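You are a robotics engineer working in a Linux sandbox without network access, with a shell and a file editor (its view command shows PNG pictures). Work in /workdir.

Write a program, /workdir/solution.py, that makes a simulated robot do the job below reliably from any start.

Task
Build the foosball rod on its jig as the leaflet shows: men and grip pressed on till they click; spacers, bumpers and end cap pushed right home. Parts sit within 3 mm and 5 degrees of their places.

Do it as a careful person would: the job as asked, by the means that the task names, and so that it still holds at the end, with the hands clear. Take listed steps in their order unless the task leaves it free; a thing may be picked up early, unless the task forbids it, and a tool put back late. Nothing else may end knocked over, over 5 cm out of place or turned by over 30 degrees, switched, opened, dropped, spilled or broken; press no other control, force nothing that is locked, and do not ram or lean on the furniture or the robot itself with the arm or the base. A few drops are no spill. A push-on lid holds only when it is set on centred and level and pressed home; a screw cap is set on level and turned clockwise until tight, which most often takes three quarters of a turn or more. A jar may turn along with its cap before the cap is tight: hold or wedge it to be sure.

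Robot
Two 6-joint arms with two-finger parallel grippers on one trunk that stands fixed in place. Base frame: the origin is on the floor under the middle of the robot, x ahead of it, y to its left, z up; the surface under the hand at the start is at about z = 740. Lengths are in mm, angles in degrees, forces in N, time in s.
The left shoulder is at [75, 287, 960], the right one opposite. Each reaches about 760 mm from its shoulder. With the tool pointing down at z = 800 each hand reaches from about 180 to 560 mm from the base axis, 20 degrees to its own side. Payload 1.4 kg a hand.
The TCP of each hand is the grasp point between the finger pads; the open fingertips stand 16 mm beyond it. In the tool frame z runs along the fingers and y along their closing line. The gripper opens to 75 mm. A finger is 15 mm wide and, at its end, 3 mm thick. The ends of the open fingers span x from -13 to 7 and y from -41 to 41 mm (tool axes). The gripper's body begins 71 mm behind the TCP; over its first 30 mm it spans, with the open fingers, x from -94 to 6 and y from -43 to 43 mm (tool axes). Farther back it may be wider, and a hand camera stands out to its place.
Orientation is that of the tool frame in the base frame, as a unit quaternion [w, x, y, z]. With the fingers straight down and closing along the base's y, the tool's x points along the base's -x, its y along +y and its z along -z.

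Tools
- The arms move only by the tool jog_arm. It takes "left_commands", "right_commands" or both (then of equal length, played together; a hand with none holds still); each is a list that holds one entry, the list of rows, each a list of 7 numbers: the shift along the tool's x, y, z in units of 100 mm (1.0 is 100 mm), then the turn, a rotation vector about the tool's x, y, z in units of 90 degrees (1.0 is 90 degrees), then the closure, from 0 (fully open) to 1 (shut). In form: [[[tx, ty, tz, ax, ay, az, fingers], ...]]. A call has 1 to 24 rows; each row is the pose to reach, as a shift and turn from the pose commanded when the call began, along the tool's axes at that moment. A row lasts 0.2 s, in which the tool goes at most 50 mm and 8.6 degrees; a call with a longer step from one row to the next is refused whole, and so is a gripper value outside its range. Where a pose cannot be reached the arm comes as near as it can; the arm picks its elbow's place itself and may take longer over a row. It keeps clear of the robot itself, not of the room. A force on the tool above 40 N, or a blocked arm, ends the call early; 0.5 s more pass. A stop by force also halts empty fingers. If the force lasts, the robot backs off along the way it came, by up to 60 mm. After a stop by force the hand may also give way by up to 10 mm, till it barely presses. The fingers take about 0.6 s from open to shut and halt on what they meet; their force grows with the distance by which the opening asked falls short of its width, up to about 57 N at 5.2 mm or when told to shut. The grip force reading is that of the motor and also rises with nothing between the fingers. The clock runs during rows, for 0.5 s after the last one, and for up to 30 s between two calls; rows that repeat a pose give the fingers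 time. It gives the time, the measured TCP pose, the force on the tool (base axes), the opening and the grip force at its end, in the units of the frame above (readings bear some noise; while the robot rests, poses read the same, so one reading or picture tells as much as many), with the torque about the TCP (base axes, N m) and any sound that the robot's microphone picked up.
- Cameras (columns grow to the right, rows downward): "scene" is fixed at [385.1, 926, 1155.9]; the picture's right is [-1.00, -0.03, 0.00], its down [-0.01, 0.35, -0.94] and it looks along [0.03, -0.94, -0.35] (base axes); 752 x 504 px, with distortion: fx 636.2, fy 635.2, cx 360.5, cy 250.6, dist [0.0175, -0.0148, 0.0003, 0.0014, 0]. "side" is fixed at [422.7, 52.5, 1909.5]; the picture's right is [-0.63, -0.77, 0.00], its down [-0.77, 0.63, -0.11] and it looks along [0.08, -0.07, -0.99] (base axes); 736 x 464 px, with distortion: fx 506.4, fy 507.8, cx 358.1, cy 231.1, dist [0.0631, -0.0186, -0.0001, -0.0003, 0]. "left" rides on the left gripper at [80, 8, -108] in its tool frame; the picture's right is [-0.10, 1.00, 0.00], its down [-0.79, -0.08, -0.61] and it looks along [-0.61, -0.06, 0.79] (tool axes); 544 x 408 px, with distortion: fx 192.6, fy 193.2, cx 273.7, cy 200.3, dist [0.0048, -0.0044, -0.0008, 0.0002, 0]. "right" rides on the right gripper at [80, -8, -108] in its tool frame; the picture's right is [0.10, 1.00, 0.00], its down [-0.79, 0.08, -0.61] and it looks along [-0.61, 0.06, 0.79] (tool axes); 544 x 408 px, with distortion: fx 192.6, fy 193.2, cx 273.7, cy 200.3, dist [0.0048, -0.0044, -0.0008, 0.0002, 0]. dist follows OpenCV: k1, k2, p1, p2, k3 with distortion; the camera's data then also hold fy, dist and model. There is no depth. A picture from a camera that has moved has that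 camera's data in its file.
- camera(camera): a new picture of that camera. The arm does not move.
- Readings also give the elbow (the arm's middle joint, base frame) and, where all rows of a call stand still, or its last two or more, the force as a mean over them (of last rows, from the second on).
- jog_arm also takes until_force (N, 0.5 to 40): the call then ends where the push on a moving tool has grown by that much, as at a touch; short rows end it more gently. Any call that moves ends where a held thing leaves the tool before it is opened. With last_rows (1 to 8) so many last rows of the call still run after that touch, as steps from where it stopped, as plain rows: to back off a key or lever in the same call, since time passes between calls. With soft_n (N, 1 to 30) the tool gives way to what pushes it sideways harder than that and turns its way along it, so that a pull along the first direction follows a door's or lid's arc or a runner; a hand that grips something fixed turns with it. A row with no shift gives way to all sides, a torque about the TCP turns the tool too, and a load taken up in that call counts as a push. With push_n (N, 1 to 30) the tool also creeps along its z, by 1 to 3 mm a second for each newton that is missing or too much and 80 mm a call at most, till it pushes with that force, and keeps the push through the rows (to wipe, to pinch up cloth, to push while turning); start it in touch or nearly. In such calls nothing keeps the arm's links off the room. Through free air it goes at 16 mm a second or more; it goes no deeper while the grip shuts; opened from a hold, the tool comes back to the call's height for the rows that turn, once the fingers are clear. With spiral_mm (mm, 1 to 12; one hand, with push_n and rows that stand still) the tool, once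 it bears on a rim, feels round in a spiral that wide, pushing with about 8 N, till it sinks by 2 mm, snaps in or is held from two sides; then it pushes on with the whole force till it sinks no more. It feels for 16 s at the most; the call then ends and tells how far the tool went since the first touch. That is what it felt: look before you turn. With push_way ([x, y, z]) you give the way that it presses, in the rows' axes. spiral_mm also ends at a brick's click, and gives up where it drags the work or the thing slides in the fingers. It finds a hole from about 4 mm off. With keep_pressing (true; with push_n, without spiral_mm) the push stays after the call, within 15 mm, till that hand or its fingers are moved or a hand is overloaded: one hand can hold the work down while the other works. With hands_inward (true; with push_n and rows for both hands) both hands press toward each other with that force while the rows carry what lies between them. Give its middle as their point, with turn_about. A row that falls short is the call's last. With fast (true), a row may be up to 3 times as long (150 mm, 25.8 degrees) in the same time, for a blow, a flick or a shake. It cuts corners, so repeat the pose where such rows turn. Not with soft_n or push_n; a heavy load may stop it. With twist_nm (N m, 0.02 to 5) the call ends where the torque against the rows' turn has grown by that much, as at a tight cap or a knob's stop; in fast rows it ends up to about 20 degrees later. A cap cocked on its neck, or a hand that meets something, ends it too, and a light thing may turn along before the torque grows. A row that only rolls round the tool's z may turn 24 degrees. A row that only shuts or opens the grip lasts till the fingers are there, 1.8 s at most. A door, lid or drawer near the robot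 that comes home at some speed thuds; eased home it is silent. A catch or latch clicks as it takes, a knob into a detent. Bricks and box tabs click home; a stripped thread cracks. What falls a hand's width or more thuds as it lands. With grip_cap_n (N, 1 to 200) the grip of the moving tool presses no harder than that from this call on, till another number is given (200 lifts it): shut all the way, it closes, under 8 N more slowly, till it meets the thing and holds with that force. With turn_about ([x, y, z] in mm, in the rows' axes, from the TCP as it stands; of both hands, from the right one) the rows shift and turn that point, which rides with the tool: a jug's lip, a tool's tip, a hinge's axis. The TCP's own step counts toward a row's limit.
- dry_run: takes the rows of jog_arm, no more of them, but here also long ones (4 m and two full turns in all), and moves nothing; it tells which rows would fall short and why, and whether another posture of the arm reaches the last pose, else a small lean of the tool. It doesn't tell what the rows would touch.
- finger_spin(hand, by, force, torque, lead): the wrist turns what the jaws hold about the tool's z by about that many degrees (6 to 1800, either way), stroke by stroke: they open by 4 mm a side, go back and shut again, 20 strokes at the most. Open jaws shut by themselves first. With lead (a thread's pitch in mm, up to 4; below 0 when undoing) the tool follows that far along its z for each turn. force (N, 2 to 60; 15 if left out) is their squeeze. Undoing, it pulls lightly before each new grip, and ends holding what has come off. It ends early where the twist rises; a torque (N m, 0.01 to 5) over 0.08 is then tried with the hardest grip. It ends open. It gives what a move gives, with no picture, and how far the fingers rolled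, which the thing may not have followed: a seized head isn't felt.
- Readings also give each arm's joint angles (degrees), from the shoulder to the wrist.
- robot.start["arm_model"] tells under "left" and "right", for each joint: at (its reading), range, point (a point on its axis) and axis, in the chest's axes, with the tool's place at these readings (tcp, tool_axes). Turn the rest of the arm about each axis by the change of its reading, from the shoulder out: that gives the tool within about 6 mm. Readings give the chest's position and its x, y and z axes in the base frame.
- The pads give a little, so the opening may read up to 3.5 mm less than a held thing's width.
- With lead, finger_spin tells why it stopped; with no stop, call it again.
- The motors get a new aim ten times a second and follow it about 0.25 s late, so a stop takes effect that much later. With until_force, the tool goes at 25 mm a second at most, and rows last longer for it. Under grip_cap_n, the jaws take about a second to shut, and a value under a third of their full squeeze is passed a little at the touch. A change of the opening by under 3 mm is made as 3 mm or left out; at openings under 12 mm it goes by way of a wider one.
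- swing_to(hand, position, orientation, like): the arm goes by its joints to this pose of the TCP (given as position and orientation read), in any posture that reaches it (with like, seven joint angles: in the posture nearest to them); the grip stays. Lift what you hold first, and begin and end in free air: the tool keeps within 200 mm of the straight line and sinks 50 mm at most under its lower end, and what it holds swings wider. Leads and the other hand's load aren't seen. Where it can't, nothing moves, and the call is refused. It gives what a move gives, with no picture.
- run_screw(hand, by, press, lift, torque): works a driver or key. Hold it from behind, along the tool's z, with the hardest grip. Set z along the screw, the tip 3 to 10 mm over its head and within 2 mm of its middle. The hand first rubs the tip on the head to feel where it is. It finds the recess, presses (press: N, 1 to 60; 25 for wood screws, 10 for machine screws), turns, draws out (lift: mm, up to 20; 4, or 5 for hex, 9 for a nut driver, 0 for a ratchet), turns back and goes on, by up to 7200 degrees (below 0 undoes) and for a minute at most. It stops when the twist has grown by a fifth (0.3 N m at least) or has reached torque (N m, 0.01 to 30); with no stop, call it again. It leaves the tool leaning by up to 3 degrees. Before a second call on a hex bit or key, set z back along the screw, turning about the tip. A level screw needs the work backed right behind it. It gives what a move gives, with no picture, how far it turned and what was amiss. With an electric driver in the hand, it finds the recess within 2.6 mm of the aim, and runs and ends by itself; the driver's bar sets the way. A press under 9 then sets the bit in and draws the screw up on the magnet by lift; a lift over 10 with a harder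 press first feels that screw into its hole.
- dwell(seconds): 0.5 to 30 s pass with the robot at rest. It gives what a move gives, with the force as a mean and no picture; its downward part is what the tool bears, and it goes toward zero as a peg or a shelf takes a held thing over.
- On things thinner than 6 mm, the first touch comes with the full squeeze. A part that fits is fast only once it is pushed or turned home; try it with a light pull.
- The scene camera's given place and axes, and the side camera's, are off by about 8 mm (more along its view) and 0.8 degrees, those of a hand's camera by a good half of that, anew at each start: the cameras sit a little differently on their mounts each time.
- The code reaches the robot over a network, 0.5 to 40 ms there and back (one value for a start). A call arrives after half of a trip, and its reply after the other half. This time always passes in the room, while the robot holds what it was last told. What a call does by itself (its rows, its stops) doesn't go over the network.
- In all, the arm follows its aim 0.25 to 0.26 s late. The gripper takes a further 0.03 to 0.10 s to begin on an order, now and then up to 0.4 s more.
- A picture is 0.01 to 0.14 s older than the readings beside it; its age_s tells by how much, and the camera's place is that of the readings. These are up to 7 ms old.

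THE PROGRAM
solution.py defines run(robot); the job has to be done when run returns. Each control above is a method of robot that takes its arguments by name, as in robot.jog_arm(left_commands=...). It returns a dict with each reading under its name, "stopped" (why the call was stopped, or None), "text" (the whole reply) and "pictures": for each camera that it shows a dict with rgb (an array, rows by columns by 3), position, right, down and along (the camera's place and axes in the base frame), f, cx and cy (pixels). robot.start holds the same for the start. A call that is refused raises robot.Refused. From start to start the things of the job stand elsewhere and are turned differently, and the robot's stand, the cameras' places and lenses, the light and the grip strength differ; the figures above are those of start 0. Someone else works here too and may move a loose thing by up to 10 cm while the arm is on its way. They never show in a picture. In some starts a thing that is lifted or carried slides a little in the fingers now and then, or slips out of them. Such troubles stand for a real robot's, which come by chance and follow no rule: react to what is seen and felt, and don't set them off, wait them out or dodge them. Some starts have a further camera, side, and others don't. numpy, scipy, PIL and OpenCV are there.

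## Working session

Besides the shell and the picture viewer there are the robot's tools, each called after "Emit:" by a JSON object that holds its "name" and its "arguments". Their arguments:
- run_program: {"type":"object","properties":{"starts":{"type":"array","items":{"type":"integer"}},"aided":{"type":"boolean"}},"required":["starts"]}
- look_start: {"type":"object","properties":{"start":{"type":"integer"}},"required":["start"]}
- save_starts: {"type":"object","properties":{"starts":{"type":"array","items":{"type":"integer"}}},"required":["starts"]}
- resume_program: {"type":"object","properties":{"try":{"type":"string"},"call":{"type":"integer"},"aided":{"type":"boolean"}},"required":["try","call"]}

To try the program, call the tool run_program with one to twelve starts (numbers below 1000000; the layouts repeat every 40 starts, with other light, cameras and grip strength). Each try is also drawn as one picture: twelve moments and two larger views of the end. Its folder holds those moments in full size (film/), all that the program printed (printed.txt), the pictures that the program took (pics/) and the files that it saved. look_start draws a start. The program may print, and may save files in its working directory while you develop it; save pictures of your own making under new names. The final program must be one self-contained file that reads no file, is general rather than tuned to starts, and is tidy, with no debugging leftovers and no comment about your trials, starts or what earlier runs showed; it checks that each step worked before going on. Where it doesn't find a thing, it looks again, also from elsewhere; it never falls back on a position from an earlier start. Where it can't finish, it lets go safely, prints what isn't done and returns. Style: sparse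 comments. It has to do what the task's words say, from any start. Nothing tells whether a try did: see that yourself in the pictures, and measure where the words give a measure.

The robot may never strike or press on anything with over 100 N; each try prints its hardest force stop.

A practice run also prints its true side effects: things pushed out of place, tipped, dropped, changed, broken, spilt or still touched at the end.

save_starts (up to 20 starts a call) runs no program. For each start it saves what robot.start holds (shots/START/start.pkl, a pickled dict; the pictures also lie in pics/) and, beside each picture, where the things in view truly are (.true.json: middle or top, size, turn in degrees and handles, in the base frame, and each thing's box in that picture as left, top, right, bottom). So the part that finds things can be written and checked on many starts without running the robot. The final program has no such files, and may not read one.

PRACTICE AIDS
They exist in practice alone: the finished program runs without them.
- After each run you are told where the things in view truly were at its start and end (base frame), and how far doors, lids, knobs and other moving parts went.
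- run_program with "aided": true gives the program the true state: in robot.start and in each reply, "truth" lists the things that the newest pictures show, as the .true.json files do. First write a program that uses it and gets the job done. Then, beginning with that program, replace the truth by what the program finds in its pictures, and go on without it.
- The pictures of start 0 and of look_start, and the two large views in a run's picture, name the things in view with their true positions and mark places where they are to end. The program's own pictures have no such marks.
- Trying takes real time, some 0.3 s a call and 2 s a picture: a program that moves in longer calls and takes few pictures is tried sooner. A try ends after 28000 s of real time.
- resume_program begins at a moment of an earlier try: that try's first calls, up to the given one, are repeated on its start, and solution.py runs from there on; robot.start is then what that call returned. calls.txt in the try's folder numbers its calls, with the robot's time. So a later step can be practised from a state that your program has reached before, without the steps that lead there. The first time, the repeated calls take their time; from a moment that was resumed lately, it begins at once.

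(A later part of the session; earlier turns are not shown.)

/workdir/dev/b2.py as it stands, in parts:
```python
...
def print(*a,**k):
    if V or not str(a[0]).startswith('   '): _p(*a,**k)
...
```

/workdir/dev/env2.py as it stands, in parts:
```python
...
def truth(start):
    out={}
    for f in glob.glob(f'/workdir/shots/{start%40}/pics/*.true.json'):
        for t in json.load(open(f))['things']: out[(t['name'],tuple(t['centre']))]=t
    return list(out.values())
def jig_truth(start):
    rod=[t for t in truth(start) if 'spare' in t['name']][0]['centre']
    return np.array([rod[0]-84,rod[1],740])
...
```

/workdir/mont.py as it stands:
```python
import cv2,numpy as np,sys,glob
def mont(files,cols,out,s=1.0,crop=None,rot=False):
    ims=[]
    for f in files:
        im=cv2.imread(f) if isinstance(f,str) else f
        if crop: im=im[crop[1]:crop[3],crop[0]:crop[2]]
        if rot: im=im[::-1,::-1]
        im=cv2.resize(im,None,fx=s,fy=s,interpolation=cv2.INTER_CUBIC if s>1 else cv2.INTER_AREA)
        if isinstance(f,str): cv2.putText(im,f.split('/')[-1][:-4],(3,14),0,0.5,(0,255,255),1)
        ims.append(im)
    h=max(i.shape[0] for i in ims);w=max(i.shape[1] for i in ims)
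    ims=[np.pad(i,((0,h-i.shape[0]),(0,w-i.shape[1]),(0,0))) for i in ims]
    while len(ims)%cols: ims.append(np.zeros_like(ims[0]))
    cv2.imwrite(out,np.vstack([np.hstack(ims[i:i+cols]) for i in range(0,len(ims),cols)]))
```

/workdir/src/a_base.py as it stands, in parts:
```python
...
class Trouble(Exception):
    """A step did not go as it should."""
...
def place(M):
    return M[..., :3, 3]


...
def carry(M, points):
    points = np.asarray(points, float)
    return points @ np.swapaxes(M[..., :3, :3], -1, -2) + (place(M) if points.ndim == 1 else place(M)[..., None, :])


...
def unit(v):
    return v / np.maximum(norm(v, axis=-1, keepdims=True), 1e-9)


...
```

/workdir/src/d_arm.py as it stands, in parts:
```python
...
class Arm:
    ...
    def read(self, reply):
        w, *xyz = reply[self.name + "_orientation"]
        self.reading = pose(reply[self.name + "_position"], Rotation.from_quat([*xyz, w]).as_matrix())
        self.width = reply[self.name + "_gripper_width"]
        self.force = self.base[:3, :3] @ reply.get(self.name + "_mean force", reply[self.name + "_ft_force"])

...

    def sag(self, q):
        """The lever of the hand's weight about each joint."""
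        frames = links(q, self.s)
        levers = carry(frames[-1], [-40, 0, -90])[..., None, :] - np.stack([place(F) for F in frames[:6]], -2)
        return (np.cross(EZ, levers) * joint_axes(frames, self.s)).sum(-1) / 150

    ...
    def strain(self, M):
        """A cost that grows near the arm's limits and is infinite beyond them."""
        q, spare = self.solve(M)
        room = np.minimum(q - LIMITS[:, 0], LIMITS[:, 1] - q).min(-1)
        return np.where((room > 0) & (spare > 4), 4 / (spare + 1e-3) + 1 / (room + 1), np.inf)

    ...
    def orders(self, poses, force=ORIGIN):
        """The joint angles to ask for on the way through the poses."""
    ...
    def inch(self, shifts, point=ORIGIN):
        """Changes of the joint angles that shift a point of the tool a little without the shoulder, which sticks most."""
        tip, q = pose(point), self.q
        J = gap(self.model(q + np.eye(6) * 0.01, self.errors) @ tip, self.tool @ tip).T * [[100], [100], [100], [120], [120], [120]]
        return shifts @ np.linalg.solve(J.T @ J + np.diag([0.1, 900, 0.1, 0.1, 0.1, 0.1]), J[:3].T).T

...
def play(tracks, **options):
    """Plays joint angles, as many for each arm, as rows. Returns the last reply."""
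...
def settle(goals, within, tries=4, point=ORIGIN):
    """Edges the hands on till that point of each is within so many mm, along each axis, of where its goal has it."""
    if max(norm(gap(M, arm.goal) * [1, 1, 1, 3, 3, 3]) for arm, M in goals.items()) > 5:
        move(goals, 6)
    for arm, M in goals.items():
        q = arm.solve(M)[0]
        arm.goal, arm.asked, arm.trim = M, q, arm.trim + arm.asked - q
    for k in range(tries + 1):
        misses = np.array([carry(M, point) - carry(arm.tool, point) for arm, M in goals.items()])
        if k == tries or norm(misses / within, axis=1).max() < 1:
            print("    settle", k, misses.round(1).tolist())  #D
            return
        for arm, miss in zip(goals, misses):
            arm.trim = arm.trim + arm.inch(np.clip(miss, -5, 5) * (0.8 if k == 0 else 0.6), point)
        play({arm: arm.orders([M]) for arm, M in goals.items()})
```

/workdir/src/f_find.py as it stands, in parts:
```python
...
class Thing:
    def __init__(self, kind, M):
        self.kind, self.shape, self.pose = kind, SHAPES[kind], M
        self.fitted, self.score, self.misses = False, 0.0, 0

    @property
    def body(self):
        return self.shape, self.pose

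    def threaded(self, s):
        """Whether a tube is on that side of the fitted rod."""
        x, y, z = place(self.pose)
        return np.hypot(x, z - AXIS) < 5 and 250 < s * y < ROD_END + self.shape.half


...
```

```bash
cd /workdir; cat src/h_steps.py; cat dev/z_dev.py; cat build.py
```

```text
# ---------------------------------------------------------------- the steps

SEATS = pose(np.c_[0 * NESTS, NESTS, 0 * NESTS + AXIS])
ROD_SEAT = pose([0, 0, AXIS])
ROLLS = np.arange(-10, 66, 5.0)
PUSH = {"spacer": 6, "bumper": 14, "cap": 17, "grip": 30}
FLEX = 0.47  # mm a newton by which the readings run ahead of a tool that pushes


class Job(Cell):

    # -------- laying a thing where it can be taken better

    def shell_spots(self, thing):
        """Free places on the table, and the cost of fitting the shell from each."""
        G = GRASPS[thing.kind]
        relief = Relief([*self.bodies([thing]), (ROD, ROD_SEAT)])
        x, y, yaw = grid((-150, -135, -120, -80), np.arange(-440, 441, 20), (0, -20, 20, -45, 45, -75, 75)).T
        spots = pose(np.c_[x, y, 0 * x + 14 * (thing.kind == "plain")], rz(yaw))
        feet = carry(spots, np.r_[thing.shape.hull[::3], thing.shape.middles])
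        free = (relief.clearance(feet * [1, 1, 0], 8) > -0.5) & (feet[..., 0].min(1) > -222)
        spots, yaw, tools = spots[free], yaw[free], G.tools[G.final & (G.openings > 40)]
        seats = SEATS[self.free_seats(thing.kind)]
        onward = np.min([(access(a, spots[:, None] @ tools, relief, 44) + access(a, seats[:, None] @ tools, BARE, 38).min(0)).min(1)
                         for a in self.arms], 0)
        cost = np.minimum(onward, 6) + np.abs(yaw) / 200 + norm(place(spots) - place(thing.pose), axis=1) / 2000
        best = np.argsort(cost)[:200]
        return spots[best], cost[best]

    def tube_spots(self, thing, in_hand, s):
        """Ways to stand the tube in a free cradle, or to lay it on the table, on that side."""
        relief, shape = self.relief(thing), thing.shape
        yaw, lean = grid((-90, 0, 90), np.arange(-40, 53, 15 if abs(in_hand[1, 2]) > 0.7 else 2)).T
        R = rz(yaw) @ ry(-lean) @ DOWN @ pose(R=in_hand)
        flat, level = np.abs(R[:, 2, 2]) > cos(2), np.abs(R[:, 2, 2]) < sin(2)
        options = []
        for x, y in grid((-165, -135), np.arange(-60, 320, 40) * s):
            if relief.clearance(np.array([[x, y, 0]]), int(shape.half) + 30) > -0.5:
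                options += [(shifted(M, [x, y, shape.half if down else shape.radius]), 1.5 - down / 2 - y * s / 1000)
                            for M, down in zip(R[flat | level], flat[flat | level])]
        for x, y, z in [CRADLES[kind] for kind in (("spacer", "bumper") if shape.bore else (thing.kind,))]:
            if relief.clearance(np.array([[x, y * s, 18]]), 18) > -0.5:
                options += [(shifted(M, [x, y * s, z]), 0) for M in R[level & (np.abs(R[:, 1, 2]) > 0.9)]]
        return np.array([M for M, _ in options]).reshape(-1, 4, 4), np.array([cost for _, cost in options])

    def best_spot(self, arm, thing, in_hand, s, spots=None):
        """Where to put the thing, held like that, and the cost."""
        spots, cost = self.tube_spots(thing, in_hand, s) if thing.kind in TUBES else spots or self.shell_spots(thing)
        if not len(spots):
            return None, np.inf
        cost = cost + access(arm, spots @ inv(in_hand), self.relief(thing), 40)
        return spots[cost.argmin()], cost.min()

    def restage(self, thing, s=1):
        G, options = GRASPS[thing.kind], []
        spots = None if thing.kind in TUBES else self.shell_spots(thing)
        for arm in self.arms:
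            picks = access(arm, thing.pose @ G.tools, self.relief(thing), G.openings) + G.costs
            for k in np.argsort(picks)[:min(14, np.isfinite(picks).sum())]:
                in_hand = as_gripped(thing.kind, inv(G.tools[k])) if thing.kind in TUBES else inv(G.tools[k])
                options.append((picks[k] + self.best_spot(arm, thing, in_hand, s, spots)[1], arm, k))
        cost, arm, k = min(options, key=lambda o: o[0], default=(np.inf, None, None))
        if not np.isfinite(cost):
            raise Trouble(f"the {thing.kind} lies where it can't be taken")
        print(f"restage {thing.kind} at {place(thing.pose).round()} {arm.name} grasp {k} cost {cost:.1f}")  #D
        self.pick(arm, thing, G.tools[k], G.openings[k])
        self.set_aside(arm, s)

    def set_aside(self, arm, s):
        spot, cost = self.best_spot(arm, arm.held, arm.in_hand, s)
        if not np.isfinite(cost):
            raise Trouble(f"there is no place to put the {arm.held.kind}")
        print("    stage at", place(spot), rotvec(spot).round(), cost)  #D
        self.put_down(arm, spot)

    # -------- shells

    def free_seats(self, kind):
        taken = [t.pose[1, 3] for t in self.things if t.kind == kind and t.fitted]
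        return [j for j, y in enumerate(NESTS) if all(abs(y - other) > 50 for other in taken)]

    def fit_shell(self, kind):
        """Fits the shell that costs least, or else lays one where it can be taken for fitting."""
        G, free, shells = GRASPS[kind], self.free_seats(kind), self.loose(kind)
        if not shells:
            raise Trouble(f"a {kind} shell wasn't found")
        picks = {(t, arm): access(arm, t.pose @ G.tools, self.relief(t), G.openings) + G.costs for t in shells for arm in self.arms}
        fits = {arm: np.where(G.final, access(arm, SEATS[free][:, None] @ G.tools, BARE, 38), np.inf) for arm in self.arms}
        table = np.array([np.min([(picks[t, arm] + fits[arm]).min(1) for arm in self.arms], 0) for t in shells])
        rows, columns = linear_sum_assignment(np.minimum(table, 4))
        i, j = min(zip(rows, columns), key=lambda pair: table[pair])
        if table[i, j] >= 4:
            return self.restage(min(shells, key=lambda t: min(picks[t, arm].min() for arm in self.arms)))
        thing = shells[i]
        arm = min(self.arms, key=lambda a: (picks[thing, a] + fits[a][j]).min())
        k = (picks[thing, arm] + fits[arm][j]).argmin()
        print(f"{kind} at {place(thing.pose)[:2].round()} {angle(*thing.pose[:2, 0]):.0f} {arm.name} grasp {k} -> {free[j]}")  #D
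        self.pick(arm, thing, G.tools[k], G.openings[k])
        self.seat_shell(arm, SEATS[free[j]])

    def seat_shell(self, arm, seat):
        thing, plain = arm.held, arm.held.kind == "plain"
        self.travel(arm, shifted(seat @ inv(arm.in_hand), EZ * 22))
        self.look(arm, SLIP)
        over = shifted(seat, EZ * (7 if plain else 9))
        for attempt in range(3):
            arm.slide(over @ inv(arm.in_hand), 6)
            for _ in range(3):
                settle({arm: over @ inv(arm.in_hand)}, (0.6, 0.6, 2.5), 4)
                self.look(arm)
                print("    over", gap(thing.pose, over).round(1))  #D
                if norm(gap(thing.pose, over)[:2]) < 0.8:
                    break
            tool = seat @ inv(arm.in_hand)
            way = arm.way(tool, 2.5)
            t = np.arange(14)
            wobble = np.c_[cos(t * 60), sin(t * 60), 0 * t] * (np.minimum(t, 13 - t).clip(0, 3) * (0.5 + 0.3 * attempt))[:, None]
            arm.follow(way + [tool] * 14, np.outer(np.r_[np.zeros(len(way)), np.full(14, 2.0)], -EZ),
                       np.r_[np.zeros((len(way), 6)), arm.inch(wobble)])
            self.look(arm)
            miss = gap(thing.pose, seat)
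            print("    down", miss.round(1), arm.force.round(1))  #D
            if abs(miss[2]) < 1.5 and norm(miss[3:5]) < 4 if plain else self.snap(arm, tool):
                break
        else:
            if not plain:
                raise Trouble("a striped shell doesn't click")
        self.let_go(arm)
        self.refind(thing, self.look(arm), spread(1.5, 2))
        miss = gap(thing.pose, seat)
        print("    left at", miss.round(1))  #D
        thing.fitted = not plain or (norm(miss[:2]) < 2.2 and abs(miss[2]) < 1.6 and norm(miss[3:]) < 3.5)
        if thing.fitted:
            thing.pose = shifted(seat, miss[:3].clip(-1, 1) * [1, 1, 0])

    def snap(self, arm, tool):
        """Presses harder and harder till the halves click."""
        for force in (12, 17, 22, 27, 32):
            reply = arm.follow([tool] * 2, -EZ * force)
            print("    press", force, arm.force.round(1))  #D
            if clicked(reply) or reply["stopped"]:
                break
        arm.follow([tool] * 2)
        return clicked(reply)

    # -------- the rod

    def rod_grasp(self, arm):
        y, lean, tilt, side = grid(np.r_[180, 330:450:20], np.arange(0, 76, 5), (-30, -15, 0, 15), (1, -1)).T
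        grasps = pose(np.outer(y * arm.s, EY), ry(-lean) @ rz(90 * arm.s * side) @ DOWN @ ry(tilt)) @ pose([0, 0, -3])
        relief = self.relief(self.rod)
        cost = sum(access(arm, M @ grasps, relief, 34) for M in (self.rod.pose, ROD_SEAT))
        cost += (lean + np.abs(tilt)) / 60 + 0.4 * (y > 180) + 0.3 * (side < 0)
        print("rod grasp", arm.name, [v[cost.argmin()] for v in (y, lean, tilt, side, cost)])  #D
        if not np.isfinite(cost.min()):
            raise Trouble("the rod is out of reach")
        return grasps[cost.argmin()]

    def look_at_rod(self):
        views = [self.look(arm) for arm in self.arms]
        if self.arms[0].held:
            poses = [arm.tool @ arm.in_hand for arm in self.arms]
            ys = [inv(arm.in_hand)[1, 3] for arm in self.arms]
            a, b = (carry(M, EY * y) for M, y in zip(poses, ys))
            y, x = unit(a - b), unit(np.cross(a - b, poses[0][:3, 2] + poses[1][:3, 2]))
            self.rod.pose = pose((a + b - y * sum(ys)) / 2, np.c_[x, y, np.cross(x, y)])
        fit = Fit(views, [self.rod.body], place(self.rod.pose), spread((1, 1.5, 1), (0.2, 0.7, 0.2)), self.bodies([self.rod]))
        self.rod.pose = fit.move @ self.rod.pose
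        print(f"    rod {fit.score:.2f} {fit.count} {fit.x.round(1)} at {gap(self.rod.pose, ROD_SEAT).round(1)}")  #D
        for arm in self.arms:
            arm.in_hand = inv(arm.tool) @ self.rod.pose
        return gap(self.rod.pose, ROD_SEAT)

    def holding(self, M):
        """The poses of both hands that put the rod at M."""
        return {arm: M @ inv(arm.in_hand) for arm in self.arms}

    def bear(self, load):
        for arm in self.arms:
            arm.load = load

    def fit_rod(self):
        for thing in self.loose():
            x, y, _ = carry(thing.pose, thing.shape.hull).T
            if x.min() < 22 and x.max() > -22 and np.abs(y).min() < ROD_END + 70:
                return self.restage(thing, np.sign(y.mean()))
        grasps = {arm: self.rod_grasp(arm) for arm in self.arms}
        for arm, grasp in grasps.items():
            self.travel(arm, shifted(self.rod.pose @ grasp @ pose([0, 0, -25]), EZ * 25), 34)
        self.look_at_rod()
        move({arm: self.rod.pose @ grasp @ pose([0, 0, -22]) for arm, grasp in grasps.items()})
        self.look_at_rod()
        goals = {arm: self.rod.pose @ grasp for arm, grasp in grasps.items()}
        move(goals, 6)
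        settle(goals, 1.2, 3)
        grip(self.arms, 0)
        print("    gripped", [(a.width, a.force) for a in self.arms])  #D
        if not all(11 < arm.width < 20 for arm in self.arms):
            raise Trouble("the jaws missed the rod")
        for arm in self.arms:
            arm.held, arm.in_hand = self.rod, inv(arm.tool) @ self.rod.pose
        self.bear(2.5)
        height = max(self.rod.pose[2, 3] + 20, 80)
        move(self.holding(shifted(self.rod.pose, EZ * (height - self.rod.pose[2, 3]))), 10)
        move(self.holding(pose([0, 0, height])), 12)
        self.look_at_rod()
        for attempt in range(3):
            self.bear(2.5)
            over = shifted(ROD_SEAT, EZ * 10)
            move(self.holding(over), 6)
            for _ in range(4):
                settle(self.holding(over), (0.7, 0.7, 2), 3)
                miss = self.look_at_rod()
                if norm(miss[:2]) < 0.8 and abs(miss[4]) < 3 and abs(miss[5]) < 0.2:
                    break
            move(self.holding(ROD_SEAT), 2.5)
            self.bear(0)
            t = np.arange(16)
            wobble = np.c_[0.5 * cos(t * 90), sin(t * 45), 0 * t] * (np.minimum(t, 15 - t).clip(0, 2) * (1 + 0.7 * attempt))[:, None]
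            play({arm: arm.orders([M] * 16, -2 * EZ) + arm.inch(wobble) for arm, M in self.holding(ROD_SEAT).items()})
            if rod_is_in(self.look_at_rod()):
                break
        self.release_rod()
        self.rod.fitted = rod_is_in(self.look_at_rod())
        if self.rod.fitted:
            self.rod.pose = ROD_SEAT

    def release_rod(self):
        for arm in self.arms:
            arm.stay()
            arm.held, arm.load = None, 0
        move({arm: arm.goal for arm in self.arms})
        grip(self.arms, 34)
        move({arm: arm.goal @ pose([0, 0, -35]) for arm in self.arms}, 8)

    # -------- rings, cap and grip

    def threading(self, arm, kind, in_hand, start):
        """The best roll of the hand about the rod for taking a tube, held like that, on from start, and the cost."""
        ys = np.array([start, HOMES[kind] if goes_home(kind, in_hand) else ROD_END - 45])
        tools = on_rod(arm.s, ys[:, None], ROLLS) @ inv(in_hand)
        cost = access(arm, tools, BARE, 36).sum(0) + np.abs(ROLLS) / 60
        cost += np.maximum(min(PUSH[kind], 26) - arm.strength(tools[1], EY), 0) / 4
        return ROLLS[cost.argmin()], cost.min()

    def fit_tube(self, kind, arm):
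        """Puts a tube on that arm's end of the rod, or else lays it where it can be taken for that."""
        G, s = GRASPS[kind], arm.s
        thing = min(self.loose(kind), key=lambda t: norm(place(t.pose) - [-100, 400 * s, 0]) - 300 * t.threaded(s), default=None)
        if thing is None:
            raise Trouble(f"a {kind} wasn't found")
        if thing.threaded(s):
            y = abs(thing.pose[1, 3])
            options = [(*self.threading(arm, kind, inv(G.tools[k]), y), k) for k in range(0, len(G.tools), 96)
                       if G.final[k] and goes_home(kind, inv(G.tools[k]))]
            roll, _, k = min(options, key=lambda o: o[1] + G.costs[o[2]] / 2)
            thing.pose = on_rod(s, y, roll)
            self.take(arm, thing, G.tools[k], G.openings[k])
        else:
            picks = np.where(G.final, access(arm, thing.pose @ G.tools, self.relief(thing), G.openings) + G.costs, np.inf)
            start = ROD_END + thing.shape.half + 25
            cost, k = min((picks[k] + self.threading(arm, kind, as_gripped(kind, inv(G.tools[k])), start)[1], k)
                          for k in np.argsort(picks)[:24])
            if cost > 6:
                return self.restage(thing, s)
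            print(f"{kind} at {place(thing.pose).round()} {thing.pose[:3, 2].round(2)} {arm.name} grasp {k} cost {cost:.1f}")  #D
            self.pick(arm, thing, G.tools[k], G.openings[k])
            roll = self.thread(arm)
        home = goes_home(kind, arm.in_hand)
        done = self.drive(arm, HOMES[kind] if home else ROD_END - 40, home)
        y = s * carry(arm.tool, place(arm.in_hand))[1]
        self.let_go(arm)
        thing.pose = on_rod(s, y, roll)
        self.refind(thing, self.look(arm), spread((0.5, 4, 0.5), 1))
        print("    left at", place(thing.pose).round(1), done)  #D
        thing.fitted = done and abs(s * thing.pose[1, 3] - HOMES[kind]) < 3.5
        if thing.fitted:
            thing.pose = on_rod(s, s * thing.pose[1, 3], 0)

    def line_up(self, arm, goal):
        """Brings the held tube's mouth to where it is at the goal. Returns the tool's pose for that, and the mouth in the hand."""
        thing, front = arm.held, EZ * arm.held.shape.half
        for _ in range(3):
            settle({arm: goal @ inv(arm.in_hand)}, (0.7, 1.5, 0.7), 3, carry(arm.in_hand, front))
            self.look(arm)
            miss = carry(thing.pose, front) - carry(goal, front)
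            print("    before", miss.round(1), thing.pose[:3, 2].round(2))  #D
            if norm(miss[::2]) < 0.9:
                break
        return goal @ inv(arm.in_hand), carry(arm.in_hand, front)

    def thread(self, arm):
        """Feels the held tube onto the rod's end. Returns the hand's roll."""
        thing, s = arm.held, arm.s
        start = ROD_END + thing.shape.half
        for attempt, (rise, aside) in enumerate(((0, 0), (2.2, 0), (-2.2, 0), (0, 0), (0, 2), (0, -2))):
            if attempt % 3 == 0:
                roll, cost = self.threading(arm, thing.kind, arm.in_hand, start + 25)
                if not np.isfinite(cost):
                    raise Trouble(f"the {thing.kind} sits badly in the hand")
                # The rod's end alone doesn't tell its distance, so the hand first sights the jig.
                self.travel(arm, shifted(on_rod(s, start - 170, roll), EZ * 55) @ inv(arm.in_hand))
                self.look(arm, SLIP)
                self.travel(arm, on_rod(s, start + 22, roll) @ inv(arm.in_hand))
            self.look(arm, SLIP)
            before = on_rod(s, start + 5, roll) @ pose([rise, aside, 0])
            tool, mouth = self.line_up(arm, before)
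            print("    TRUE", place(thing.pose), true_of(arm, thing.kind, place(thing.pose)))  #D
            t = np.arange(24)
            radius = np.clip((t - 3) / 12, 0, 1) * np.clip((23 - t) / 2, 0, 1)
            wobble = np.c_[3 * sin(t * 60) * radius, 2 * cos(t * 48) * radius, np.minimum(2.5 * t + 2.5, 14)] @ before[:3, :3].T
            arm.follow([tool] * 24, wobble=arm.inch(wobble, mouth))
            for force in (0, 2, 4) if thing.kind == "spacer" else (0, 3, 5, 7, 9, 11, 13, 16, 19, 22):
                if force:
                    arm.follow([tool] * 4, -s * EY * force, arm.inch(wobble[-1] + wobble[11:15] * [0.5, 0, 0.5], mouth))
                self.still_held(arm)
                depth = ROD_END - s * carry(arm.tool, mouth)[1] - FLEX * max(s * arm.force[1], 0)
                print("    enter", force, round(depth, 1), arm.force, arm.width, true_of(arm, thing.kind, place(thing.pose)))  #D
                if depth > 8:
                    arm.stay()
                    return roll
                if force == 7 and depth > 2.7:
                    arm.follow([tool], -s * EY * force, arm.inch(wobble[-1], mouth), grip_cap_n=30)
                elif force == 7:
                    break
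            arm.follow([tool, *arm.way(shifted(tool, s * EY * 10), 5)], grip_cap_n=SQUEEZE[thing.kind])
        raise Trouble(f"the {thing.kind} doesn't go on the rod")

    def drive(self, arm, end, firmly):
        """Pushes the held tube along the rod to the end, and firmly against it. Tells whether that went as it should."""
        kind, s, centre = arm.held.kind, arm.s, place(arm.in_hand)
        # The rod guides the tube, so the hand keeps its own line.
        line, push, stroke = shifted(arm.tool, -EY * carry(arm.tool, centre)[1]), 0.0, 12

        def left():
            return s * carry(arm.tool, centre)[1] - end + FLEX * max(s * arm.force[1], 0)

        for _ in range(45):
            before, most = left(), min(PUSH[kind], arm.strength(arm.tool, EY))
            if before < 5 and not firmly:
                break
            stroke = min(stroke, max(before, 5))
            goal = shifted(line, EY * (carry(arm.tool, centre)[1] - s * stroke))
            way = [*arm.way(goal, 8), *[goal] * (4 if push > 2 and before > 12 else 1)]
            t = np.arange(len(way))[::-1]
            wobble = np.c_[sin(t * 90), 0 * t, sin(t * 120)] * 2 * (push > 2 and before > 12)
            reply = arm.follow(way, -s * EY * push, arm.inch(wobble, centre), grip_cap_n=max(SQUEEZE[kind], 2 * push))
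            print("    drive", round(push, 1), round(stroke), round(left(), 1), gap(arm.tool, goal)[[0, 2, 3, 4, 5]].round(1), arm.force, arm.width, true_of(arm, kind, carry(arm.tool, centre)))  #D
            self.still_held(arm)
            if clicked(reply) or reply["stopped"]:
                break
            if before - left() > stroke / 2 and before > 6:
                push, stroke = min(max(s * arm.force[1] - 1, 0), most), min(2 * stroke, 45)
            elif push > most - 0.5:
                break
            else:
                push, stroke = min(push + 3, most), 8
        goal = shifted(line, EY * (carry(arm.tool, centre)[1] + s * FLEX * max(s * arm.force[1], 0)))
        arm.follow([goal] * 2)
        return firmly and (kind != "grip" or clicked(reply))

    # -------- the whole

    def steps(self):
        """The leaflet's steps, each as its name, a test of whether it is done, and a piece of work toward that."""
        def shells(kind):
            return f"the {kind} shells", lambda: not self.free_seats(kind), lambda: self.fit_shell(kind)

        def tube(kind, arm):
            return (f"the {arm.name} {kind}", lambda: any(t.kind == kind and t.fitted and t.threaded(arm.s) for t in self.things),
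                    lambda: self.fit_tube(kind, arm))

        left, right = self.arms
        return [shells("plain"), ("the rod", lambda: self.rod.fitted, self.fit_rod), shells("striped"), tube("spacer", left),
                tube("spacer", right), tube("bumper", left), tube("bumper", right), tube("cap", left), tube("grip", right)]

    def back_off(self):
        """After a trouble: puts down what is held and lifts the hands."""
        if self.arms[0].held is self.rod:
            self.release_rod()
        for arm in self.arms:
            arm.stay()
            if arm.held and arm.width < 5:
                arm.held = None
            if arm.held:
                self.set_aside(arm, arm.s)
            else:
                arm.grip(max(arm.opening, 40))
                arm.slide(shifted(arm.goal, upward(arm.goal) * 40))

    def build(self):
        troubles = 0
        for name, done, work in self.steps():
            for _ in range(24):
                if done():
                    break
                checkpoint(self)  #D
                try:
                    work()
                except Trouble as trouble:
                    print(f"Trouble with {name}: {trouble}.")
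                    troubles += 1
                    if troubles > 6:
                        raise
                    self.back_off()
                    self.take_stock()
            else:
                raise Trouble(f"{name} took too many tries")


def clicked(reply):
    return any(line.startswith("heard") and ("snap" in line or "click" in line) for line in reply["text"].splitlines())


def rod_is_in(miss):
    return norm(miss[:2]) < 2.5 and abs(miss[2]) + 4.2 * abs(miss[3]) < 2 and abs(miss[5]) < 0.5


def goes_home(kind, in_hand):
    """Whether the hand, holding the tube like that, stays clear of the rod and the men all the way."""
    return not SHAPES[kind].bore or -6 < angle(*in_hand[::2, 2]) < 26


def run(robot):
    job = Job(robot)
    try:
        job.survey()
        if job.missing():
            job.take_stock()
        job.build()
    except Trouble as trouble:
        print(f"Stopped: {trouble}. Not done:", ", ".join(name for name, done, _ in job.steps() if not done()))
    checkpoint(job)  #D
    for arm in job.arms:
        job.park(arm)


# ---- dev only: recorder and checkpoints
import pickle as _pk, time as _time, os as _os, traceback as _tb
np.set_printoptions(precision=2, suppress=True, linewidth=200)
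_print = print
_LOG = None
def print(*a, **k):
    global _LOG
    if _LOG is None: _LOG = open('log.txt', 'w')
    _print(*a, **k, file=_LOG, flush=True)
    if a and str(a[0]).startswith(('Trouble', 'Stopped', '== end', 'Traceback')): _print(*[str(x)[-300:] for x in a])
class Recorder:
    def __init__(self, robot):
        self._r, self.start, self.n, self.t = robot, robot.start, 0, 0
        self.Refused = robot.Refused
        self.f = open('log.pkl', 'wb'); _pk.dump(('start', {}, dict(robot.start)), self.f)
    def __getattr__(self, name):
        if name.startswith('_'): raise AttributeError(name)
        def call(**kw):
            self.n += 1
            r = getattr(self._r, name)(**kw)
            _pk.dump((name, kw, dict(r)), self.f); self.f.flush()
            self.t = r.get('time', self.t)
            for line in r['text'].split('\n'):
                if 'heard' in line: print('    HEARD', self.n, line[:120])
            if name == 'camera': print(f'    [pic {self.n}]', end='')
            return r
        return call
REC = None
class _P(_pk.Pickler):
    def persistent_id(self, o):
        if isinstance(o, Recorder): return 'robot'
        if isinstance(o, Shape): return [k for k in SHAPES if SHAPES[k] is o][0]
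        if isinstance(o, type) and o.__name__ in ('Job', 'Arm', 'Thing', 'View'): return 'C' + o.__name__
class _U(_pk.Unpickler):
    def persistent_load(self, k):
        return REC if k == 'robot' else globals()[k[1:]] if k[0] == 'C' else SHAPES[k]
def checkpoint(job, _=None):
    if REC is None: return
    print(f'== checkpoint {REC.n} t={REC.t} cpu={_time.process_time():.0f}')
    with open(f'cp{REC.n}.pkl', 'wb') as f: _P(f).dump(job)
def restore(path):
    job = _U(open(path, 'rb')).load()
    for a in job.arms:
        if not hasattr(a, 'asked'): a.asked, a.heading = a.solve(a.goal)[0], np.zeros(6)
    return job
_run = run
def run(robot):
    global REC
    REC = Recorder(robot)
    try:
        (globals().get('experiment') or _run)(REC)
    except Exception:
        print(_tb.format_exc()[-1500:])
    print(f'== end {REC.n} t={REC.t} cpu={_time.process_time():.0f}')
def true_of(arm, word, near=None):
    if 'truth' not in REC.start and not AIDED: return ''
    r = REC.camera(camera=arm.name)
    things = r.get('truth') or []
    if isinstance(things, dict): things = things.get('things', [])
    J = JIG_AT if JIG_AT is not None else place(inv(arm.base))
    return [(np.array(t['centre']) - J, t['tilt']) for t in things if word in t['name'] and (near is None or norm(np.array(t['centre']) - J - near) < 90)]
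AIDED, JIG_AT = False, None
import sys,glob,re
src=''.join(open(f).read() for f in sorted(glob.glob('/workdir/src/[a-y]_*.py')))
if sys.argv[1:]==['final']:
    src=''.join(l for l in src.splitlines(True) if not l.rstrip().endswith('#D'))
else:
    src+=open('/workdir/dev/z_dev.py').read()
    for f in sys.argv[1:]: src+='\n'+open(f).read()
compile(src,'solution.py','exec')
open('/workdir/solution.py','w').write(src); print(len(src.splitlines()),'lines')
```

```bash
cd /workdir; cat dev/env2.py; ls dev; ls shots | tr '\n' ' '; cat dev/x8.py; cat dev/pr.sh; du -sh runs; df -h /workdir | tail -1
```

```text
import glob as _g
for _f in sorted(_g.glob('/workdir/src/[a-y]_*.py')):
    exec(compile(open(_f).read(),_f,'exec'))
import pickle,json,glob,time,sys,os
sys.path.insert(0,'/workdir')
from mont import mont
np.set_printoptions(precision=2,suppress=True,linewidth=170)
def overlay(view,bodies,others=(),s=2,crop=None,most=4000,spacing=1.5,gain=1):
    im=cv2.resize(np.ascontiguousarray(np.clip(view.rgb[...,::-1]*float(gain),0,255).astype(np.uint8)),None,fx=s,fy=s,interpolation=cv2.INTER_CUBIC)
    if bodies:
        e=Edges(view,bodies,others,spacing=spacing,most=most)
        for (u,v),sd in zip(e.uv,e.sides):
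            x,y=int(round((u+.5)*s-.5)),int(round((v+.5)*s-.5))
            im[y:y+1+(s>2.5),x:x+1+(s>2.5)]=(255,255,0) if sd.max()<=1 else (0,255,0)
    if crop: im=im[int(crop[1]*s):int(crop[3]*s),int(crop[0]*s):int(crop[2]*s)]
    return im
def truth(start):
    out={}
    for f in glob.glob(f'/workdir/shots/{start%40}/pics/*.true.json'):
        for t in json.load(open(f))['things']: out[(t['name'],tuple(t['centre']))]=t
    return list(out.values())
def jig_truth(start):
    rod=[t for t in truth(start) if 'spare' in t['name']][0]['centre']
    return np.array([rod[0]-84,rod[1],740])
def shot(n): return pickle.load(open(f'/workdir/shots/{n}/start.pkl','rb'))
def load_log(run):
    out=[]
    with open(glob.glob(f'/workdir/runs/{run}*/log.pkl')[0],'rb') as f:
        while True:
            try: out.append(pickle.load(f))
            except EOFError: return out
class Replay:
    """Feeds recorded replies; motion calls skip to the last motion before the next picture."""
    class Refused(Exception): pass
    def __init__(self,log,at=0): self.log,self.n,self.start=log,at,log[0][2]
    def camera(self,camera):
        self.n+=1
        while self.log[self.n][0]!='camera': self.n+=1
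        return self.log[self.n][2]
    def jog_arm(self,**k):
        if self.log[self.n+1][0]!='camera': self.n+=1
        m=self.n
        while self.log[m][0]=='camera': m-=1
        return self.log[m][2]
def checkpoint(*a): pass
def tube_errors(things,n):
    out=[]
    for t in things:
        if t.kind in ('spacer','bumper','cap'):
            u=min((u for u in truth(n) if t.kind in u['name']),key=lambda u:norm(u['centre']-jig_truth(n)-place(t.pose)))
            out.append(f"{t.kind[0]}{(place(t.pose)+jig_truth(n)-u['centre']).round()} {np.degrees(np.arccos(abs(t.pose[2,2]))):.0f}/{min(u['tilt'],180-u['tilt'])}")
    return ' '.join(out)
import pickle as _pk
class _U(_pk.Unpickler):
    def persistent_load(self, k): return None if k == 'robot' else globals()[k[1:]] if k[0] == 'C' else SHAPES[k]
    def find_class(self,m,n): return globals()[n] if n in ('Job','Arm','Thing','View','Relief') else super().find_class(m,n)
def restore(run,n): return _U(open(glob.glob(f'/workdir/runs/{run}*/cp{n}.pkl')[0],'rb')).load()
def load_run(name):
    out=[]
    with open(f'/workdir/runs/{name}/log.pkl','rb') as f:
        while True:
            try: out.append(pickle.load(f))
            except EOFError: return out
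def restore_run(name,n): return _U(open(f'/workdir/runs/{name}/cp{n}.pkl','rb')).load()
def view_at(log,job,k):
    """posed view of call k, using the arm model in job"""
    name,kw,r=log[k]; arm=[a for a in job.arms if a.name==kw['camera']][0]
    v=View(r['pictures'][arm.name]); q=joints(v.pose@inv(arm.told_mount),arm.s)[0]
    m=k
    while log[m][0]=='camera' : m-=1
    arm.pose_view(v,q,log[m][2][arm.name+'_gripper_width']); return v
def views018(n):
    name=f'018_start{n}'; log=load_run(name)
    job=restore_run(name,13); far=[view_at(log,job,k) for k in (3,5,7,9,11,13)]
    near=[view_at(log,restore_run(name,k),k) for k in (15,17,19,21,23,25)]
    return job,far,near
S018=(2,4,8,19,21,27,29,36)
a1.py
a2.py
a3.py
a4.py
a5.py
a6.py
a_base.py
b1.py
b2.py
b_vision.py
ba.py
ba1.pkl
c_kin.py
dbg.py
env.py
env2.py
ex1.py
ex2.py
ex3.py
ex4.py
geo.py
kin.py
ov.py
pic.py
pp.py
pr.sh
rect.py
s1.py
t1.py
t2.py
t3.py
t4.py
t5.py
t6.py
t7.py
u1.py
u2.py
u3.py
u4.py
u5.py
u6.py
u7.py
u8.py
v1.py
v2.py
v3.py
v4.py
v5.py
v6.py
w1.py
w2.py
w3.py
w4.py
wl.py
x1.py
x10.py
x2.py
x3.py
x4.py
x5.py
x6.py
x7.py
x8.py
x9.py
y1.py
y2.py
y3.py
z_dev.py
0 1 10 11 12 13 14 15 16 17 18 19 2 20 21 22 23 24 25 26 27 28 29 3 30 31 32 33 34 35 36 37 38 39 4 5 6 7 8 9 AIDED, JIG_AT = True, np.array([545,20,740])
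def experiment(robot):
    class Any(_U):
        def find_class(self,m,n):
            if n=='<lambda>': return None
            return super().find_class(m,n)
    job=restore('/workdir/runs/017_start24/cp609.pkl'); robot.n=609
    job.things=[t for t in job.things if t.fitted]
    job.things.append(Thing('striped',pose([-400,0,0])))
    job.missing_=job.missing
    job.take_stock()
    left,right=job.arms
    for kind,arm in (('bumper',left),('bumper',right),('cap',left),('grip',right)):
        job.__dict__.pop('missing_',None)
        checkpoint(job)
        try: job.fit_tube(kind,arm)
        except Trouble as t: print('Trouble',t); job.back_off()
#!/bin/bash
# usage: pr.sh run [extra filter]
sed -e 's/\[pic [0-9]*\] *//g' -e 's/array(//g' -e 's/  */ /g' runs/$1*/log.txt | grep -v "look \|travel\|settle\|survey\|^ shell\|^ *$" | grep -v "${2:-XXXX}" | cut -c1-170
3.6G	runs
/dev/vda        252G  5.5G   76G   7% /
```

```bash
cd /workdir; cat dev/b2.py dev/s1.py; python3 - <<'E'
import json,glob
f=sorted(glob.glob('shots/18/pics/*.true.json'))
print(f)
d=json.load(open(f[0]))
print(json.dumps(d)[:2500])
E
```

```text
exec(open('/workdir/dev/b1.py').read())
V='-v' in sys.argv; _p=print
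def print(*a,**k):
    if V or not str(a[0]).startswith('   '): _p(*a,**k)
def shell_report(found,tr,J,quiet=True):
    out=[]
    for u in tr:
        c=np.array(u['centre'])-J
        t=min(found,key=lambda t:norm(carry(t.pose,MIDDLES[t.kind])-c),default=None)
        if t is None: out.append(f"MISSING {u['name'][0]} {c}"); continue
        d=carry(t.pose,MIDDLES[t.kind])-c; tilt=np.degrees(np.arccos(t.pose[2,2])); dy=wrap(angle(*t.pose[:2,0])-u['yaw']-90)
        bad=norm(d)>4 or t.kind[0]!=u['name'][0] or abs(tilt-u['tilt'])>5 or (u['tilt']<30 and abs(dy)>5)
        if bad or not quiet or u['tilt']>2 or c[2]>8: out.append(f"{'BAD ' if bad else ''}{u['name'][0]}{t.kind[0]} {c[:2]} d{d.round()} t{tilt:.0f}/{u['tilt']} y{dy:.0f} s{t.score:.2f}")
    return '\n  '.join(out)
if sys.argv[0].endswith('b2.py'):
  for name in [a for a in sys.argv[1:] if a[0]!='-']:
    job,views,spots,tr=drop_views(name); J=jig_truth(int(name.split('start')[1]))
    job.things=[t for t in job.things if t.fitted or t.kind in TUBES]
    if '-f' in sys.argv: views=views[:6]
    t0=time.time(); found=find_shells(job.missing(),views,job.bodies())
    print(name,len(found),len(tr),f'{time.time()-t0:.0f}s min score {min(t.score for t in found):.2f}\n ',shell_report(found+[t for t in job.things if t.kind in MIDDLES and setattr(t,'score',1) is None],tr,J))
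import re,sys,glob,numpy as np
np.set_printoptions(precision=1,suppress=True,linewidth=170)
def vec(l): return np.array(re.findall(r'-?\d+\.?\d*',l[l.index('['):l.index(']')]),float)
for f in sorted(glob.glob(f'/workdir/runs/{sys.argv[1]}*/log.txt')):
    out=[];cur=None
    for l in open(f):
        l=re.sub(r'\[pic \d+\]','',l).strip()
        m=re.match(r'(plain|striped) at .* (left|right) grasp (\d+) -> (\d)',l)
        if m: cur=m[1]; out.append(f'\n   {m[1][0]}{m[2][0]}{m[3]}>{m[4]}:' if cur==sys.argv[2] else '')
        elif l.startswith('=='): cur=None
        elif cur==sys.argv[2] and l.startswith('down'): out.append(' d'+' '.join(f'{v:.1f}' for v in vec(l)[:3]))
        elif cur==sys.argv[2] and l.startswith('left at'): out.append(' L'+' '.join(f'{v:.1f}' for v in vec(l)[:3]))
    print(f.split('/')[-2],''.join(out).replace('\n  ',' |'))
['shots/18/pics/000_left.true.json', 'shots/18/pics/000_right.true.json', 'shots/18/pics/000_scene.true.json', 'shots/18/pics/000_side.true.json']
{"time_s": 0.0, "things": [{"name": "plain man shell", "centre": [691.0, 239.0, 748.0], "size": [30.0, 116.0, 14.0], "yaw": 21.0, "tilt": 2, "foot_top_z": [740.0, 756.0], "box": [228, 255, 246, 268]}, {"name": "plain man shell", "centre": [535.0, 441.0, 747.0], "size": [30.0, 116.0, 14.0], "yaw": 50.0, "tilt": 0, "foot_top_z": [740.0, 754.0], "box": [275, 205, 308, 236]}, {"name": "plain man shell", "centre": [475.0, 182.0, 747.0], "size": [30.0, 116.0, 14.0], "yaw": -137.0, "tilt": 0, "foot_top_z": [740.0, 754.0], "box": [172, 194, 200, 227]}, {"name": "plain man shell", "centre": [494.0, 9.0, 747.0], "size": [30.0, 116.0, 14.0], "yaw": -91.0, "tilt": 0, "foot_top_z": [740.0, 754.0], "box": [105, 205, 138, 240]}, {"name": "plain man shell", "centre": [755.0, -58.0, 747.0], "size": [30.0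, 116.0, 14.0], "yaw": 180.0, "tilt": 0, "foot_top_z": [740.0, 754.0]}, {"name": "spare foosball rod", "centre": [729.0, -80.0, 770.0], "size": [25.0, 16.0, 930.0], "yaw": 0.0, "tilt": 90, "foot_top_z": [757.0, 783.0], "box": [11, 270, 276, 294]}, {"name": "spacer ring", "centre": [460.0, 285.0, 769.0], "size": [27.0, 27.0, 10.0], "yaw": 180.0, "tilt": 90, "foot_top_z": [756.0, 783.0]}, {"name": "rod bumper", "centre": [500.0, 319.0, 758.0], "size": [28.0, 28.0, 20.0], "yaw": -1.0, "tilt": 90, "foot_top_z": [743.0, 773.0], "box": [235, 211, 246, 222]}, {"name": "rod end cap", "centre": [524.0, 315.0, 768.0], "size": [25.0, 25.0, 26.0], "yaw": -41.0, "tilt": 90, "foot_top_z": [756.0, 781.0], "box": [235, 222, 247, 233]}, {"name": "spacer ring", "centre": [460.0, -445.0, 769.0], "size": [27.0, 27.0, 10.0], "yaw": 0.0, "tilt": 90, "foot_top_z": [756.0, 783.0]}, {"name": "rod bumper", "centre": [463.0, -468.0, 761.0], "size": [28.0, 28.0, 20.0], "yaw": -91.0, "tilt": 40, "foot_top_z": [742.0, 779.0]}, {"name": "striped man shell", "centre": [484.0, -96.0, 747.0], "size": [30.0, 116.0, 14.0], "yaw": 103.0, "tilt": 0, "foot_top_z": [740.0, 754.0], "box": [66, 205, 108, 239]}, {"name": "striped man shell", "centre": [497.0, -171.0, 747.0], "size": [30.0, 116.0, 14.0], "yaw": -79.0, "tilt": 0, "foot_top_z": [740.0, 754.0], "box": [40, 211, 85, 243]}, {"name": "striped man shell", "centre": [462.0, -257.0, 747.0], "size": [30.0, 116.0, 14.0], "yaw": -114.0, "tilt": 0, "foot_top_z": [740.0, 754.0], "box": [10, 203, 40, 237]}, {"name": "striped man shell", "centre": [612.0, -468.0, 747.0], "size": [30.0, 116.0, 14.0], "yaw": -31.0, "tilt": 0, "foot_top_z": [740.0, 754.0], "box": [-11,
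```

```bash
cd /workdir; cp -r src src_bak_023; python3 - <<'E'
import re
def sub(f,a,b):
    s=open(f).read(); assert s.count(a)==1,(f,a,s.count(a)); open(f,'w').write(s.replace(a,b))
f='src/d_arm.py'
sub(f,"return np.where((room > 0) & (spare > 4), 4 / (spare + 1e-3) + 1 / (room + 1), np.inf)",
      "return np.where((room > 0) & (spare > 6), 8 / (spare + 1e-3) + 1 / (room + 1), np.inf)")
sub(f,'''    def sag(self, q):''','''    @property
    def outward(self):
        """The level direction from the shoulder to the hand."""
        return unit((place(self.goal) - carry(self.base, [60, 300 * self.s, 960])) * [1, 1, 0])

    def sag(self, q):''')
sub(f,'''            print("    settle", k, misses.round(1).tolist())  #D
            return
        for arm, miss in zip(goals, misses):
            arm.trim = arm.trim + arm.inch(np.clip(miss, -5, 5) * (0.8 if k == 0 else 0.6), point)
        play({arm: arm.orders([M]) for arm, M in goals.items()})''','''            break
        for arm, miss in zip(goals, misses):
            arm.trim = np.clip(arm.trim + arm.inch(np.clip(miss, -5, 5) * (0.8 if k == 0 else 0.6), point), -5, 5)
        play({arm: arm.orders([M]) for arm, M in goals.items()})
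    print("    settle", k, misses.round(1).tolist())  #D
    if np.abs(misses).max() > 14:
        raise Trouble("the hand doesn't get where it should")''')
f='src/f_find.py'
sub(f,"self.fitted, self.score, self.misses = False, 0.0, 0","self.fitted, self.score = False, 0.0")
E
python3 - <<'E'
import json,glob,sys
sys.argv=['x']
exec(open('/workdir/dev/env2.py').read())
for n in range(40):
    J=jig_truth(n); T=truth(n)
    names=[t['name'] for t in T]
    odd=[(t['name'][0],(np.array(t['centre'])-J).round().tolist(),t['yaw'],t['tilt']) for t in T if 'shell' in t['name'] and (t['centre'][0]-J[0]>20 or t['tilt']>3)]
    print(n,J[:2],sum('plain' in x for x in names),sum('striped' in x for x in names),len(T),odd)
E
```

```text
0 [595. -30.] 5 5 16 []
1 [545. 120.] 5 5 16 []
2 [595. -80.] 5 5 16 []
3 [645. -30.] 5 5 16 []
4 [495. -80.] 5 5 16 []
5 [595.  20.] 5 5 16 []
6 [645. -30.] 5 5 16 []
7 [645. -30.] 5 5 16 []
8 [545. 120.] 5 5 16 []
9 [645. -80.] 5 5 16 [('s', [22.0, -345.0, 7.0], 81.0, 0)]
10 [645.  70.] 5 5 16 []
11 [545.  20.] 5 5 16 []
12 [545. -80.] 5 5 16 []
13 [595. -30.] 5 5 16 []
14 [545. 120.] 5 5 16 [('s', [24.0, -346.0, 7.0], 111.0, 0)]
15 [595. -30.] 5 5 16 []
16 [595.  20.] 5 5 16 []
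17 [645. -80.] 5 5 16 []
18 [645. -80.] 5 5 16 [('p', [46.0, 319.0, 8.0], 21.0, 2), ('p', [110.0, 22.0, 7.0], 180.0, 0)]
19 [645. -30.] 5 5 16 []
20 [595.  70.] 5 5 16 []
21 [595. -30.] 5 5 16 []
22 [595. 120.] 5 5 16 []
23 [495.  20.] 5 5 16 [('s', [30.0, -379.0, 7.0], -166.0, 0)]
24 [545.  20.] 5 5 16 []
25 [495.  20.] 5 5 16 []
26 [495.  70.] 5 5 16 []
27 [545.  20.] 5 5 16 []
28 [495. -80.] 5 5 16 []
29 [645. 120.] 5 5 16 []
30 [545.  70.] 5 5 16 [('s', [28.0, -366.0, 7.0], -13.0, 0)]
31 [545. -80.] 5 5 16 []
32 [645. -80.] 5 5 16 [('p', [34.0, 463.0, 7.0], 9.0, 0)]
33 [695. -80.] 5 5 16 []
34 [545. -30.] 5 5 16 [('s', [31.0, -369.0, 7.0], 1.0, 0)]
35 [595.  20.] 5 5 16 []
36 [595. -80.] 5 5 16 []
37 [595.  20.] 5 5 16 []
38 [595. -30.] 5 5 16 [('p', [22.0, 416.0, 7.0], 17.0, 0), ('s', [29.0, -345.0, 7.0], 95.0, 0)]
39 [545.  70.] 5 5 16 []
```

```bash
cd /workdir; grep -H "^Trouble\|^Stopped" runs/020_*/log.txt | cut -c1-150
```

```text
runs/020_start1/log.txt:Trouble with the plain shells: the plain isn't where it was expected.
runs/020_start1/log.txt:Trouble with the right bumper: the bumper isn't where it was expected.
runs/020_start1/log.txt:Trouble with the right bumper: a bumper wasn't found.
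runs/020_start1/log.txt:Trouble with the right bumper: a bumper wasn't found.
runs/020_start1/log.txt:Trouble with the right bumper: a bumper wasn't found.
runs/020_start1/log.txt:Trouble with the right bumper: a bumper wasn't found.
runs/020_start1/log.txt:Trouble with the right bumper: the bumper isn't where it was expected.
runs/020_start1/log.txt:Stopped: the bumper isn't where it was expected. Not done: the right bumper, the left cap, the right grip
runs/020_start10/log.txt:Trouble with the rod: the striped isn't where it was expected.
runs/020_start10/log.txt:Trouble with the rod: the striped isn't where it was expected.
runs/020_start10/log.txt:Trouble with the rod: the striped isn't where it was expected.
runs/020_start10/log.txt:Trouble with the rod: the striped isn't where it was expected.
runs/020_start10/log.txt:Trouble with the rod: the striped isn't where it was expected.
runs/020_start10/log.txt:Trouble with the rod: the striped isn't where it was expected.
runs/020_start11/log.txt:Stopped: the rod took too many tries. Not done: the rod, the striped shells, the left spacer, the right spacer, the left bump
runs/020_start14/log.txt:Trouble with the plain shells: the plain isn't where it was expected.
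runs/020_start14/log.txt:Trouble with the plain shells: the plain lies where it can't be taken.
runs/020_start14/log.txt:Trouble with the plain shells: the plain lies where it can't be taken.
runs/020_start14/log.txt:Trouble with the plain shells: the plain lies where it can't be taken.
runs/020_start14/log.txt:Trouble with the plain shells: the plain lies where it can't be taken.
runs/020_start14/log.txt:Trouble with the plain shells: the plain lies where it can't be taken.
runs/020_start14/log.txt:Trouble with the plain shells: the plain lies where it can't be taken.
runs/020_start14/log.txt:Stopped: the plain lies where it can't be taken. Not done: the plain shells, the rod, the striped shells, the left spacer, th
runs/020_start15/log.txt:Trouble with the rod: the striped isn't where it was expected.
runs/020_start16/log.txt:Trouble with the striped shells: a striped shell doesn't click.
runs/020_start16/log.txt:Stopped: there is no place to put the striped. Not done: the striped shells, the left spacer, the right spacer, the left bump
runs/020_start5/log.txt:Trouble with the left bumper: the bumper isn't where it was expected.
runs/020_start6/log.txt:Trouble with the plain shells: the plain isn't where it was expected.
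runs/020_start6/log.txt:Trouble with the plain shells: the plain isn't where it was expected.
runs/020_start6/log.txt:Trouble with the plain shells: the plain isn't where it was expected.
runs/020_start6/log.txt:Trouble with the plain shells: the plain isn't where it was expected.
runs/020_start6/log.txt:Trouble with the plain shells: the plain isn't where it was expected.
runs/020_start6/log.txt:Trouble with the plain shells: the plain isn't where it was expected.
runs/020_start6/log.txt:Trouble with the plain shells: the plain isn't where it was expected.
runs/020_start6/log.txt:Stopped: the plain isn't where it was expected. Not done: the plain shells, the rod, the striped shells, the left spacer, the 
runs/020_start7/log.txt:Trouble with the rod: there is no place to put the striped.
runs/020_start7/log.txt:Stopped: there is no place to put the striped. Not done: the rod, the striped shells, the left spacer, the right spacer, the l
runs/020_start9/log.txt:Trouble with the plain shells: the plain isn't where it was expected.
runs/020_start9/log.txt:Trouble with the plain shells: the plain isn't where it was expected.
runs/020_start9/log.txt:Trouble with the plain shells: the plain isn't where it was expected.
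runs/020_start9/log.txt:Trouble with the plain shells: the plain isn't where it was expected.
runs/020_start9/log.txt:Trouble with the plain shells: the plain isn't where it was expected.
runs/020_start9/log.txt:Trouble with the plain shells: the plain isn't where it was expected.
runs/020_start9/log.txt:Trouble with the plain shells: the plain isn't where it was expected.
runs/020_start9/log.txt:Stopped: the plain isn't where it was expected. Not done: the plain shells, the rod, the striped shells, the left spacer, the 
```

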